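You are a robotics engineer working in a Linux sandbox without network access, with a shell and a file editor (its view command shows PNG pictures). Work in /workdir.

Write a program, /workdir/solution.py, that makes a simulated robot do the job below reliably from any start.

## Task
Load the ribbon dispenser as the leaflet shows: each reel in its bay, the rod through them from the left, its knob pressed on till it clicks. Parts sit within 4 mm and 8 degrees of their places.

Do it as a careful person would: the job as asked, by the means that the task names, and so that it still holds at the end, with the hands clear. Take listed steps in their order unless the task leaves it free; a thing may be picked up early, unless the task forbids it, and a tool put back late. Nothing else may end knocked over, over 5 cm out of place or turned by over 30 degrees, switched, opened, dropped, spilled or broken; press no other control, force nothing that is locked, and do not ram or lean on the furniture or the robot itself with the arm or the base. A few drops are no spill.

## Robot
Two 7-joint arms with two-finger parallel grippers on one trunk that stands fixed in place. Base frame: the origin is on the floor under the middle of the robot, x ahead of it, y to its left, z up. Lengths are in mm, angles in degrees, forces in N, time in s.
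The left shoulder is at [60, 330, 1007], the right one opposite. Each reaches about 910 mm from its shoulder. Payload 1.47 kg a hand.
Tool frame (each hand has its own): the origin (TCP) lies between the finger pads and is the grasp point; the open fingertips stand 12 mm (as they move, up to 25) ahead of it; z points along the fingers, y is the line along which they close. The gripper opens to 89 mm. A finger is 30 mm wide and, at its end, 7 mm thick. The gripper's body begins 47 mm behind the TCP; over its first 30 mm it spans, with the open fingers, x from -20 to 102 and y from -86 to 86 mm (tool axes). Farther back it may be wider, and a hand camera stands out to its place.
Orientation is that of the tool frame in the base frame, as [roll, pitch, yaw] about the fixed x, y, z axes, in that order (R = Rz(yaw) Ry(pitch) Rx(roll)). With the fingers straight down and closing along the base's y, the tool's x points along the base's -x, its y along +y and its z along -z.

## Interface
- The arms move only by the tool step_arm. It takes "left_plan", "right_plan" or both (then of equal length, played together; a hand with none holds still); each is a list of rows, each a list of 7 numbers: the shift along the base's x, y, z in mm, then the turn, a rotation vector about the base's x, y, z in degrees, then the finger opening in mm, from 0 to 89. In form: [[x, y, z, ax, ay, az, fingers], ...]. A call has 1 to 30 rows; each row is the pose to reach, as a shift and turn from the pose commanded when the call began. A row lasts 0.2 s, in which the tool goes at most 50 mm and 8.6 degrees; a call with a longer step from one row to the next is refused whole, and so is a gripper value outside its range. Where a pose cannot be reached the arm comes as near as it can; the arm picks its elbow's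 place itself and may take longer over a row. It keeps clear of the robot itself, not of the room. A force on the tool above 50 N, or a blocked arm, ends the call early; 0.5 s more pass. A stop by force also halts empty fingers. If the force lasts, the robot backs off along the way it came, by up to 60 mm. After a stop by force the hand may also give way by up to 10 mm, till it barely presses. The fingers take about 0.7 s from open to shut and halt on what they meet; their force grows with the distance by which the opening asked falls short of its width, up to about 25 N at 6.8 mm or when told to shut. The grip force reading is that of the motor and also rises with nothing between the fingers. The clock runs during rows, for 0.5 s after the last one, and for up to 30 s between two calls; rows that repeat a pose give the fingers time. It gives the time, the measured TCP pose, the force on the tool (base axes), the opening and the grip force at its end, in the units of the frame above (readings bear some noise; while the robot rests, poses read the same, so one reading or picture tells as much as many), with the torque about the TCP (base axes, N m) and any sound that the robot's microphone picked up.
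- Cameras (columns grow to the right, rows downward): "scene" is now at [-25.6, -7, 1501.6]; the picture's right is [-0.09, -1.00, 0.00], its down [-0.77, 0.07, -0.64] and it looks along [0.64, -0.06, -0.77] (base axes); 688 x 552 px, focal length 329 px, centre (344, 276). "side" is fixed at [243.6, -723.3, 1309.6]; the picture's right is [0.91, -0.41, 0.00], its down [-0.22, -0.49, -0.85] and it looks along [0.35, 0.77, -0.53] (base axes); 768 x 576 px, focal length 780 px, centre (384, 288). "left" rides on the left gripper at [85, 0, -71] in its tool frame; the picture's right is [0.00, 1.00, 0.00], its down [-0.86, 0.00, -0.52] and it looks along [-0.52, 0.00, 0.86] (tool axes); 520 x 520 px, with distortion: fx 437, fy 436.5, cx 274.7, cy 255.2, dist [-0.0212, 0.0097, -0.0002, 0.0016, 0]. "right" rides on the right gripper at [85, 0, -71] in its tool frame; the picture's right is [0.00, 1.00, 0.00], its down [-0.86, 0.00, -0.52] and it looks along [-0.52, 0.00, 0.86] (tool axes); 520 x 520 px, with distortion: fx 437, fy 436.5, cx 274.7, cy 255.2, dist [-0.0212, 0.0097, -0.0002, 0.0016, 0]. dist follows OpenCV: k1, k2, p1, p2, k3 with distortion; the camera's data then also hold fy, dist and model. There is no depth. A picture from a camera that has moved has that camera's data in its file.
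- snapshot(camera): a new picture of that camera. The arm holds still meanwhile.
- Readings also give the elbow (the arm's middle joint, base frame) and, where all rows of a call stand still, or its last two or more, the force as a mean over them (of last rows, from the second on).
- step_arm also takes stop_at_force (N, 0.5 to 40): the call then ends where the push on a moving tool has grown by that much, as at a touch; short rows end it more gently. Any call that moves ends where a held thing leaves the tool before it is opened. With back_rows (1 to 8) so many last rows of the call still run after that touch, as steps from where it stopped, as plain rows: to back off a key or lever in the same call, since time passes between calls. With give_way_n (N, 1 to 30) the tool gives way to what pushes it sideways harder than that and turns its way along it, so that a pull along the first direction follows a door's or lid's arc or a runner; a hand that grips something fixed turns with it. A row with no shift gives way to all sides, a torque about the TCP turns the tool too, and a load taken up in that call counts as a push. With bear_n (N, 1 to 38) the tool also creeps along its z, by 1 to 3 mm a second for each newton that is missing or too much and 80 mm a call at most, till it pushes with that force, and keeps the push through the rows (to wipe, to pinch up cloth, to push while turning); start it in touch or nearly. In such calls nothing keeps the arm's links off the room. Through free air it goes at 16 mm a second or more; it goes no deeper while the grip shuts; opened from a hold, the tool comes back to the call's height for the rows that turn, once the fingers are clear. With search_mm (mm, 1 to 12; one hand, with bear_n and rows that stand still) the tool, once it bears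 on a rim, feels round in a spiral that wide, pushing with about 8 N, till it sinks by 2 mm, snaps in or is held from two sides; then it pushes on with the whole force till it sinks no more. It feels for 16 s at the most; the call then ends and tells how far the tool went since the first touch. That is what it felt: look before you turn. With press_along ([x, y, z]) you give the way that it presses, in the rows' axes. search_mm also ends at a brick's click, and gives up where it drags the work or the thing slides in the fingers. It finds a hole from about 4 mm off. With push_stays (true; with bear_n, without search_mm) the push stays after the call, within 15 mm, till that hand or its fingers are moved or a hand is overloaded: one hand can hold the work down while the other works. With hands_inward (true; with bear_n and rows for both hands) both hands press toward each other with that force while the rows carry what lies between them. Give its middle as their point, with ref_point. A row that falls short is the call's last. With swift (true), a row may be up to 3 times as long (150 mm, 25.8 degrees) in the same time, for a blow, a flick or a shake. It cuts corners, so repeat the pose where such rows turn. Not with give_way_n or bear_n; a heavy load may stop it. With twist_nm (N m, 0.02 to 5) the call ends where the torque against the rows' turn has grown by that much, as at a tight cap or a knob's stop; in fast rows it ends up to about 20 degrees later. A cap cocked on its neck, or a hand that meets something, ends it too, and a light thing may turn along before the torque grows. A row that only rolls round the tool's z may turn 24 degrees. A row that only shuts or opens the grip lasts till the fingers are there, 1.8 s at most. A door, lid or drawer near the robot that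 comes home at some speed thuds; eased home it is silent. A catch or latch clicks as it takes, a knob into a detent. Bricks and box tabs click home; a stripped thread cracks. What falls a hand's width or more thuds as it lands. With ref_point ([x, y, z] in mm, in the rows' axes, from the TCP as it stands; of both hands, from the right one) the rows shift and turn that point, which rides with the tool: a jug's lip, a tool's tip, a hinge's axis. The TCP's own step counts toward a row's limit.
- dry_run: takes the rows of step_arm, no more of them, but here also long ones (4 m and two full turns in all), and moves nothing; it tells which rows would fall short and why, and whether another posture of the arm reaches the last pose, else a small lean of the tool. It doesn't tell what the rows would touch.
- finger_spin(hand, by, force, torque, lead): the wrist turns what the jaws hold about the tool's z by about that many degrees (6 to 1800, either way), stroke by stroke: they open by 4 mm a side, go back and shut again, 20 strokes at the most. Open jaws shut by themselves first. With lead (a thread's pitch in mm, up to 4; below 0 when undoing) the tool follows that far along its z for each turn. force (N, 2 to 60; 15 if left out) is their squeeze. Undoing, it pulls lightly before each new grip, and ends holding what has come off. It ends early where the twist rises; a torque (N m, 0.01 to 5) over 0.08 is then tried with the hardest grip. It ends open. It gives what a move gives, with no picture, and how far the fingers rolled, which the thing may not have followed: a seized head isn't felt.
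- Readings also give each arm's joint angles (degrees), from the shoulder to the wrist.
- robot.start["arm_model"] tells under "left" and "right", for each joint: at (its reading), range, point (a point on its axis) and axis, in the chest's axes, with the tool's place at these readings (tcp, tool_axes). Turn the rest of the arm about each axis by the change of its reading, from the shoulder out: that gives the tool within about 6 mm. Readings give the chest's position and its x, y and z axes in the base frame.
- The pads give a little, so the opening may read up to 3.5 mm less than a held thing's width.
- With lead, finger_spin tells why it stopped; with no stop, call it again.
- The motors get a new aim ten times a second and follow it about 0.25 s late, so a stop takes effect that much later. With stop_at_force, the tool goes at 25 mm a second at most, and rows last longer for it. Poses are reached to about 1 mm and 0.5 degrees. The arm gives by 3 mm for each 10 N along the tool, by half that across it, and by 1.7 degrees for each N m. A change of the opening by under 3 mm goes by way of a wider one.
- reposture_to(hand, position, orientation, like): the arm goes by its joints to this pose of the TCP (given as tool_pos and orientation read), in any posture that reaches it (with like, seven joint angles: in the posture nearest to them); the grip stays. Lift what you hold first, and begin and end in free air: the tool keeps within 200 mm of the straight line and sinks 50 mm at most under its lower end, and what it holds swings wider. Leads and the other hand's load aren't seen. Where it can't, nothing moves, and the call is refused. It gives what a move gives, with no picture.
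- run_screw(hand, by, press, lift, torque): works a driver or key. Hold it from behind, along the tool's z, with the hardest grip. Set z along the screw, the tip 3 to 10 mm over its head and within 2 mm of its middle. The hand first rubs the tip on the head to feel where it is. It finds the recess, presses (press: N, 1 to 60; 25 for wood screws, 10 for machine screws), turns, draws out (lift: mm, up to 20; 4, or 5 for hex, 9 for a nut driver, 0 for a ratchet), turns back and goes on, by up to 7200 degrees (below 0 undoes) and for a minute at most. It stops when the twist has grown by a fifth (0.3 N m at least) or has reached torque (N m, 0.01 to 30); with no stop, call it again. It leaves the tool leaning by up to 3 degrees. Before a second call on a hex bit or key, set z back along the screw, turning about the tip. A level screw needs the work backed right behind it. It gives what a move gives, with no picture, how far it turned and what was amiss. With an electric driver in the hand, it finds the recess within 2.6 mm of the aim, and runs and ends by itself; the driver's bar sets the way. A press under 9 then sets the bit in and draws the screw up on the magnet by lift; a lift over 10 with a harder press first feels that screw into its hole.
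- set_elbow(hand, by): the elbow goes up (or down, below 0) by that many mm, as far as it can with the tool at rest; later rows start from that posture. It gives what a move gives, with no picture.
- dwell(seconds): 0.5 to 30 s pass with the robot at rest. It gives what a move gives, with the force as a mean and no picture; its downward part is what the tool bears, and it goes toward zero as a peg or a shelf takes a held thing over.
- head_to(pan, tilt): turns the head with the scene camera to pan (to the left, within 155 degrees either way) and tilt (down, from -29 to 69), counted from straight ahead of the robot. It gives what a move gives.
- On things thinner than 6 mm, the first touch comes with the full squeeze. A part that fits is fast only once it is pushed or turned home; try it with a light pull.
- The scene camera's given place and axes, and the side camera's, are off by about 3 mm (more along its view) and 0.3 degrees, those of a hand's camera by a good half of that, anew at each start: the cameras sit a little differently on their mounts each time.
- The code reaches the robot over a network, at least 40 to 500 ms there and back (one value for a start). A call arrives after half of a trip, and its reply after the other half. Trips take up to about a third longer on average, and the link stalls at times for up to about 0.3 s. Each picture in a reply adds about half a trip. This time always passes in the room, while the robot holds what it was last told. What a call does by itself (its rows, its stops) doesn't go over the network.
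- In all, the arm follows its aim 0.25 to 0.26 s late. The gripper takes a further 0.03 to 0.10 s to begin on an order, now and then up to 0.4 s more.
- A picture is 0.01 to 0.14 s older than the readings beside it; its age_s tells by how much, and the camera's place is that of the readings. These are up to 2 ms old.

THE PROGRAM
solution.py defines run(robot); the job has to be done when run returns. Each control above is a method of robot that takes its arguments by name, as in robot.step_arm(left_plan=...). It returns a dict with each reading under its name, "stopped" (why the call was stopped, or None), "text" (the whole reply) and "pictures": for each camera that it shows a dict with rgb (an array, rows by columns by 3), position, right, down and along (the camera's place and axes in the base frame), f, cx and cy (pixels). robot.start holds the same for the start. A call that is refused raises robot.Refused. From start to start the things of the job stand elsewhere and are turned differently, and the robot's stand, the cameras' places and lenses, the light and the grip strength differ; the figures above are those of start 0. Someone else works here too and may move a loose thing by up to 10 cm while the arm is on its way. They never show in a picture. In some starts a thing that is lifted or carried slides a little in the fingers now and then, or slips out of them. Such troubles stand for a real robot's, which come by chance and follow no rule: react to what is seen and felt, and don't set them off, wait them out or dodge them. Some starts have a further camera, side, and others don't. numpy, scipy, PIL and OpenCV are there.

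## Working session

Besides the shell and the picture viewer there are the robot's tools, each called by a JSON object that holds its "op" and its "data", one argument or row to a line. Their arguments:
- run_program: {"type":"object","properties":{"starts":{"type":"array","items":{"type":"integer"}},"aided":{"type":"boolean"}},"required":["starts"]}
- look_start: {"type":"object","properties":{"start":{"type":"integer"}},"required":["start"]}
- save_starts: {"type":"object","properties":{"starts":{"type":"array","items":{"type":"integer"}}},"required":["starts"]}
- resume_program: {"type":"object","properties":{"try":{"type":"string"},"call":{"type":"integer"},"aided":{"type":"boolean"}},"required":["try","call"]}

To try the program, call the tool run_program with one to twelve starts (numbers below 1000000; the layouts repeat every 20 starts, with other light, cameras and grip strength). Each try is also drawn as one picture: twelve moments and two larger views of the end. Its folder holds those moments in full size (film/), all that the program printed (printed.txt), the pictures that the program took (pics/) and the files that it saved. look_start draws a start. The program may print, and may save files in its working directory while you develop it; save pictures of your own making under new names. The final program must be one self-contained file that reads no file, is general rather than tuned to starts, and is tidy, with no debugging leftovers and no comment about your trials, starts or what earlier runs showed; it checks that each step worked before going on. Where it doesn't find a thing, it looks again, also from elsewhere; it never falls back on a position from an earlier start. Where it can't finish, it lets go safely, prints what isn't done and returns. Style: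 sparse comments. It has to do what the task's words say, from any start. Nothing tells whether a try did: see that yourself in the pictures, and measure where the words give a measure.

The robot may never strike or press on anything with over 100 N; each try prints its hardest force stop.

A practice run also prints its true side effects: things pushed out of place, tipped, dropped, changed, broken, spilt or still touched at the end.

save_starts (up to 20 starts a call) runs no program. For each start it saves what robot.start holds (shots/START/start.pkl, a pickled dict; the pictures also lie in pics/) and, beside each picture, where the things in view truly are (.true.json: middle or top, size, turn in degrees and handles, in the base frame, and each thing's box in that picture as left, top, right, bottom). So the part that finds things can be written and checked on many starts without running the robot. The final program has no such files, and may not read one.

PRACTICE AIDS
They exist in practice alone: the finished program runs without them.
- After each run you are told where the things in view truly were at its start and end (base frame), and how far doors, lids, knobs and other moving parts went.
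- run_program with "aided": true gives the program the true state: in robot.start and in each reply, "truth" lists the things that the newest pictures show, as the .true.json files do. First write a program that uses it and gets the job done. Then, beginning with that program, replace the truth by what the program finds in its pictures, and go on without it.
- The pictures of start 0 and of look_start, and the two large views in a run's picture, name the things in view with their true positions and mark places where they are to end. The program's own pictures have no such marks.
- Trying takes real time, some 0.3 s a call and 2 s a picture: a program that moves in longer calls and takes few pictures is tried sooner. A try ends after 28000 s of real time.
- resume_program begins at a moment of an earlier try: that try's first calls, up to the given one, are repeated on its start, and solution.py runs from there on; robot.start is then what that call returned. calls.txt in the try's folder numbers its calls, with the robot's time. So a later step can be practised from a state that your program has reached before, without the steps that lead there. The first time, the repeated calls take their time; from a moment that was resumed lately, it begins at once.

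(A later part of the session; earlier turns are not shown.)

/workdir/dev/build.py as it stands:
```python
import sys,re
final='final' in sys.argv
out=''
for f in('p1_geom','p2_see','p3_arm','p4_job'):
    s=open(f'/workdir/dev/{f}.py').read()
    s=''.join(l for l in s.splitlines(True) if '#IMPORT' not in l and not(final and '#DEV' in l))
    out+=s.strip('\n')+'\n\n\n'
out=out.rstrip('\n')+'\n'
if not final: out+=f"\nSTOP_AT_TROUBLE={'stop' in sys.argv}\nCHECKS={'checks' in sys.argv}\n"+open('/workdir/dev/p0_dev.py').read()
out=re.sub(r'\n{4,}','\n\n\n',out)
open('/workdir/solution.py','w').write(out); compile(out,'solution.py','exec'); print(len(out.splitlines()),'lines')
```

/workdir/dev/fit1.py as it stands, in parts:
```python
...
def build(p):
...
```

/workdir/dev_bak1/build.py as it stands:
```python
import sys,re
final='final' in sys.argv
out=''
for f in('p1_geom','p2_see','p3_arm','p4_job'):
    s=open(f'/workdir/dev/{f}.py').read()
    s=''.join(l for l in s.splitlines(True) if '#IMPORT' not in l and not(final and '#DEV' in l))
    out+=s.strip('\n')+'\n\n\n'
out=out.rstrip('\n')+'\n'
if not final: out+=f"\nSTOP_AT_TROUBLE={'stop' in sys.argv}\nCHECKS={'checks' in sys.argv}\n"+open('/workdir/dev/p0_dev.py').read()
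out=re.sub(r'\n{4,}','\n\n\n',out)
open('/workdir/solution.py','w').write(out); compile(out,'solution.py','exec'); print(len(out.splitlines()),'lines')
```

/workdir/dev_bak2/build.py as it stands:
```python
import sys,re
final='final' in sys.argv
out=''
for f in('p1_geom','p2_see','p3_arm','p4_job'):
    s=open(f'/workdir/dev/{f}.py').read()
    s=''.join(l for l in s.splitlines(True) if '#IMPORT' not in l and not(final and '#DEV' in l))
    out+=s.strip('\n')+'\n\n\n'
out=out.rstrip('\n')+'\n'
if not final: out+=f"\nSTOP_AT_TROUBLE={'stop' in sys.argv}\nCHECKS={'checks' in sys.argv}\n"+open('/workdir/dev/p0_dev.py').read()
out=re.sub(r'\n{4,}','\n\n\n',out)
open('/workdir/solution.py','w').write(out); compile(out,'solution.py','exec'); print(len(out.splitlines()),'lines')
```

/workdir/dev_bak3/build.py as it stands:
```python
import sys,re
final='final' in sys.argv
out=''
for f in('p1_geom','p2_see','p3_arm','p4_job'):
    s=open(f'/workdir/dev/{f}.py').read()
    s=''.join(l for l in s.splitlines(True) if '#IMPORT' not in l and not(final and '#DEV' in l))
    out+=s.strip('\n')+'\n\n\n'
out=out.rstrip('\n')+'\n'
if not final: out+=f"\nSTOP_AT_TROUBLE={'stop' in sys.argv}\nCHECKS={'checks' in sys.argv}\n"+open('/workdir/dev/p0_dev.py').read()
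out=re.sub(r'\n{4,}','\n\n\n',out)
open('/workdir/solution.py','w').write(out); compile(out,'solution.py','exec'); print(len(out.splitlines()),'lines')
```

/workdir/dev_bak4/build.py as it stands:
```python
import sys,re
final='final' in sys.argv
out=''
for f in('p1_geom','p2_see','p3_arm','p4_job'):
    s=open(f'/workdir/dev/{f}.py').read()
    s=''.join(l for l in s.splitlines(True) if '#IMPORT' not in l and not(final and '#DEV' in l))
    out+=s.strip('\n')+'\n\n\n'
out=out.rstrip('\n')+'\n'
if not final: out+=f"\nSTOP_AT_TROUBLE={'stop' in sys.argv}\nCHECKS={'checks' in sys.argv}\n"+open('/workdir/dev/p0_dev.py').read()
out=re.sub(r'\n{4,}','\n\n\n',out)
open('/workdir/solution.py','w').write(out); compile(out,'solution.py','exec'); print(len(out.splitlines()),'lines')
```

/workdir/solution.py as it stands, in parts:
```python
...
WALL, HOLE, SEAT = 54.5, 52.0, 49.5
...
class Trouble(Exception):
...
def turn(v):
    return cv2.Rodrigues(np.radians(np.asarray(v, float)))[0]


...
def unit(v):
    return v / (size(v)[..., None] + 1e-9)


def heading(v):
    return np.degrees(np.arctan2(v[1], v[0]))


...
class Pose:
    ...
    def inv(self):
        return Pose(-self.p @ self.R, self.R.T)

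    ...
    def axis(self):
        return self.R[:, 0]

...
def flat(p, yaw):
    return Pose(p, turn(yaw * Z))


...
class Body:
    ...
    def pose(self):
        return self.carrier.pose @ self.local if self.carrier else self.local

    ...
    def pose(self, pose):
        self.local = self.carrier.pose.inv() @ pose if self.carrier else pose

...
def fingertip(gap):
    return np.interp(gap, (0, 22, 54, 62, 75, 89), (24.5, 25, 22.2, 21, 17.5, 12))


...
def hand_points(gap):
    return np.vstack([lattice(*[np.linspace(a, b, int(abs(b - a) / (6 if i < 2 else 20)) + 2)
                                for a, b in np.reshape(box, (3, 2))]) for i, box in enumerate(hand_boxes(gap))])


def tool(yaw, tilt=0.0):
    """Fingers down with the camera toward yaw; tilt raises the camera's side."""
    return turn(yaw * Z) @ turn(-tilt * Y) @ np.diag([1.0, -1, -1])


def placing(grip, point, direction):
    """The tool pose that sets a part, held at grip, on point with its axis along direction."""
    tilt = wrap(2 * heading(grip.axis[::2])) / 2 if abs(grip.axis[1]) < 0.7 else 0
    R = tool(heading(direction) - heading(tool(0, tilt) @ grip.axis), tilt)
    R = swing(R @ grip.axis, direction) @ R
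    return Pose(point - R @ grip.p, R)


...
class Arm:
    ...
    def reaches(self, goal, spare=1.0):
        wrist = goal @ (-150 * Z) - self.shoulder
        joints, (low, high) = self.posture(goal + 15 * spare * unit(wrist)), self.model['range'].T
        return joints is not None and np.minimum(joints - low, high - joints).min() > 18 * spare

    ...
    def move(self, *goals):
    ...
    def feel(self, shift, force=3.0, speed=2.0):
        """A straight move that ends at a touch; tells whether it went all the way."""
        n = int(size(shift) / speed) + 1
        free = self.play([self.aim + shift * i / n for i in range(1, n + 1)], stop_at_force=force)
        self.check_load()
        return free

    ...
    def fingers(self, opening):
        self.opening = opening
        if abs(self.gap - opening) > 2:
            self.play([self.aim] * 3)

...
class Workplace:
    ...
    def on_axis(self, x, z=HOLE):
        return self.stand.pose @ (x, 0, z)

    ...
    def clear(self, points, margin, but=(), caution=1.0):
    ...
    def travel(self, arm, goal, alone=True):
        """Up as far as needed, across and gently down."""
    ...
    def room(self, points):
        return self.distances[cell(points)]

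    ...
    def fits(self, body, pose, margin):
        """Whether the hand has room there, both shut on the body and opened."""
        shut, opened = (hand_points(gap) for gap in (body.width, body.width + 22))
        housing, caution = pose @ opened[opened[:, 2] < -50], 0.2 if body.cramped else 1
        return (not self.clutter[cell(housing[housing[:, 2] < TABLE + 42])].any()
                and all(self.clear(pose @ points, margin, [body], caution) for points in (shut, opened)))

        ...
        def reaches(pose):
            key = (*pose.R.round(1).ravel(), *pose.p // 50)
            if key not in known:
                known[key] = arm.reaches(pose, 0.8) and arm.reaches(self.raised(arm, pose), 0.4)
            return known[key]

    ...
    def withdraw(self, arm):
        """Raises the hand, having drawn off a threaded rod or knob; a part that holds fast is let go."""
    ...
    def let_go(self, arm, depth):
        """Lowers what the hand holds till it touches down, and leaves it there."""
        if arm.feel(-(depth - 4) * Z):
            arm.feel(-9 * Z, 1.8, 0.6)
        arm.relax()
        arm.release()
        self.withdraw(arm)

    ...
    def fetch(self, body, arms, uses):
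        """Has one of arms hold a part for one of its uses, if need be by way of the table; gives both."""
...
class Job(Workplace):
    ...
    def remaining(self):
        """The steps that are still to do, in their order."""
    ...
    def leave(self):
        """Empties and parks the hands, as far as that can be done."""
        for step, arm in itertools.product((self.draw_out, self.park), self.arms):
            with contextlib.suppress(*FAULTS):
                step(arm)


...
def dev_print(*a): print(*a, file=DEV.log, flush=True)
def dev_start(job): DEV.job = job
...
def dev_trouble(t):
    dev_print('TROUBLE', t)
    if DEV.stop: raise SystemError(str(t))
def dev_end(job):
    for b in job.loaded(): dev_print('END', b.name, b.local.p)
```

{"op": "resume_program", "data": {
  "try": "039_start6009",
  "call": 283,
  "aided": true
}}

```text
start 6009: the program ran to its end; ended at 935 s after 141 calls; force stops 0; side effects: none; picture: runs/040_start6009/film.png
truly, at the start (base frame, mm): ribbon dispenser stand middle [596.0, -70.0, 774.0], turned -5.0 degrees; satin ribbon reel middle [600.0, -243.0, 777.0], turned -176.0 degrees; satin ribbon reel middle [531.0, -248.0, 777.0], turned -176.0 degrees; satin ribbon reel middle [657.0, -239.0, 777.0], turned -176.0 degrees; dispenser rod middle [577.0, 221.0, 766.0], turned -55.0 degrees; rod knob middle [633.0, 178.0, 764.0], turned 89.0 degrees; spool cradle middle [588.0, -244.0, 752.0], turned 4.0 degrees; rod rest middle [606.0, 218.0, 753.0], turned -88.0 degrees; leaflet middle [794.0, -45.0, 873.0], turned -90.0 degrees
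truly, at the end (base frame, mm): ribbon dispenser stand middle [583.0, -10.0, 774.0], turned -90.0 degrees; satin ribbon reel middle [583.0, 24.0, 789.0], turned -178.0 degrees; satin ribbon reel middle [583.0, -6.0, 789.0], turned -180.0 degrees; satin ribbon reel middle [583.0, -41.0, 789.0], turned -180.0 degrees; dispenser rod middle [583.0, -5.0, 791.0], turned 180.0 degrees; rod knob middle [583.0, -77.0, 791.0], turned 0.0 degrees; letter peg middle [420.0, 480.0, 767.0], turned -90.0 degrees; letter peg middle [475.0, 480.0, 767.0], turned -90.0 degrees; letter rack middle [475.0, 480.0, 750.0], turned -90.0 degrees; letter peg middle [530.0, 480.0, 767.0], turned -90.0 degrees; peg holder middle [475.0, 665.0, 758.0], turned -90.0 degrees; stamp handle middle [575.0, 665.0, 790.0], turned -90.0 degrees; spool cradle middle [588.0, -244.0, 752.0], turned 4.0 degrees; handle rest middle [575.0, 665.0, 749.0], turned -90.0 degrees; rod rest middle [605.0, 218.0, 753.0], turned -88.0 degrees
The dispenser is loaded.
```

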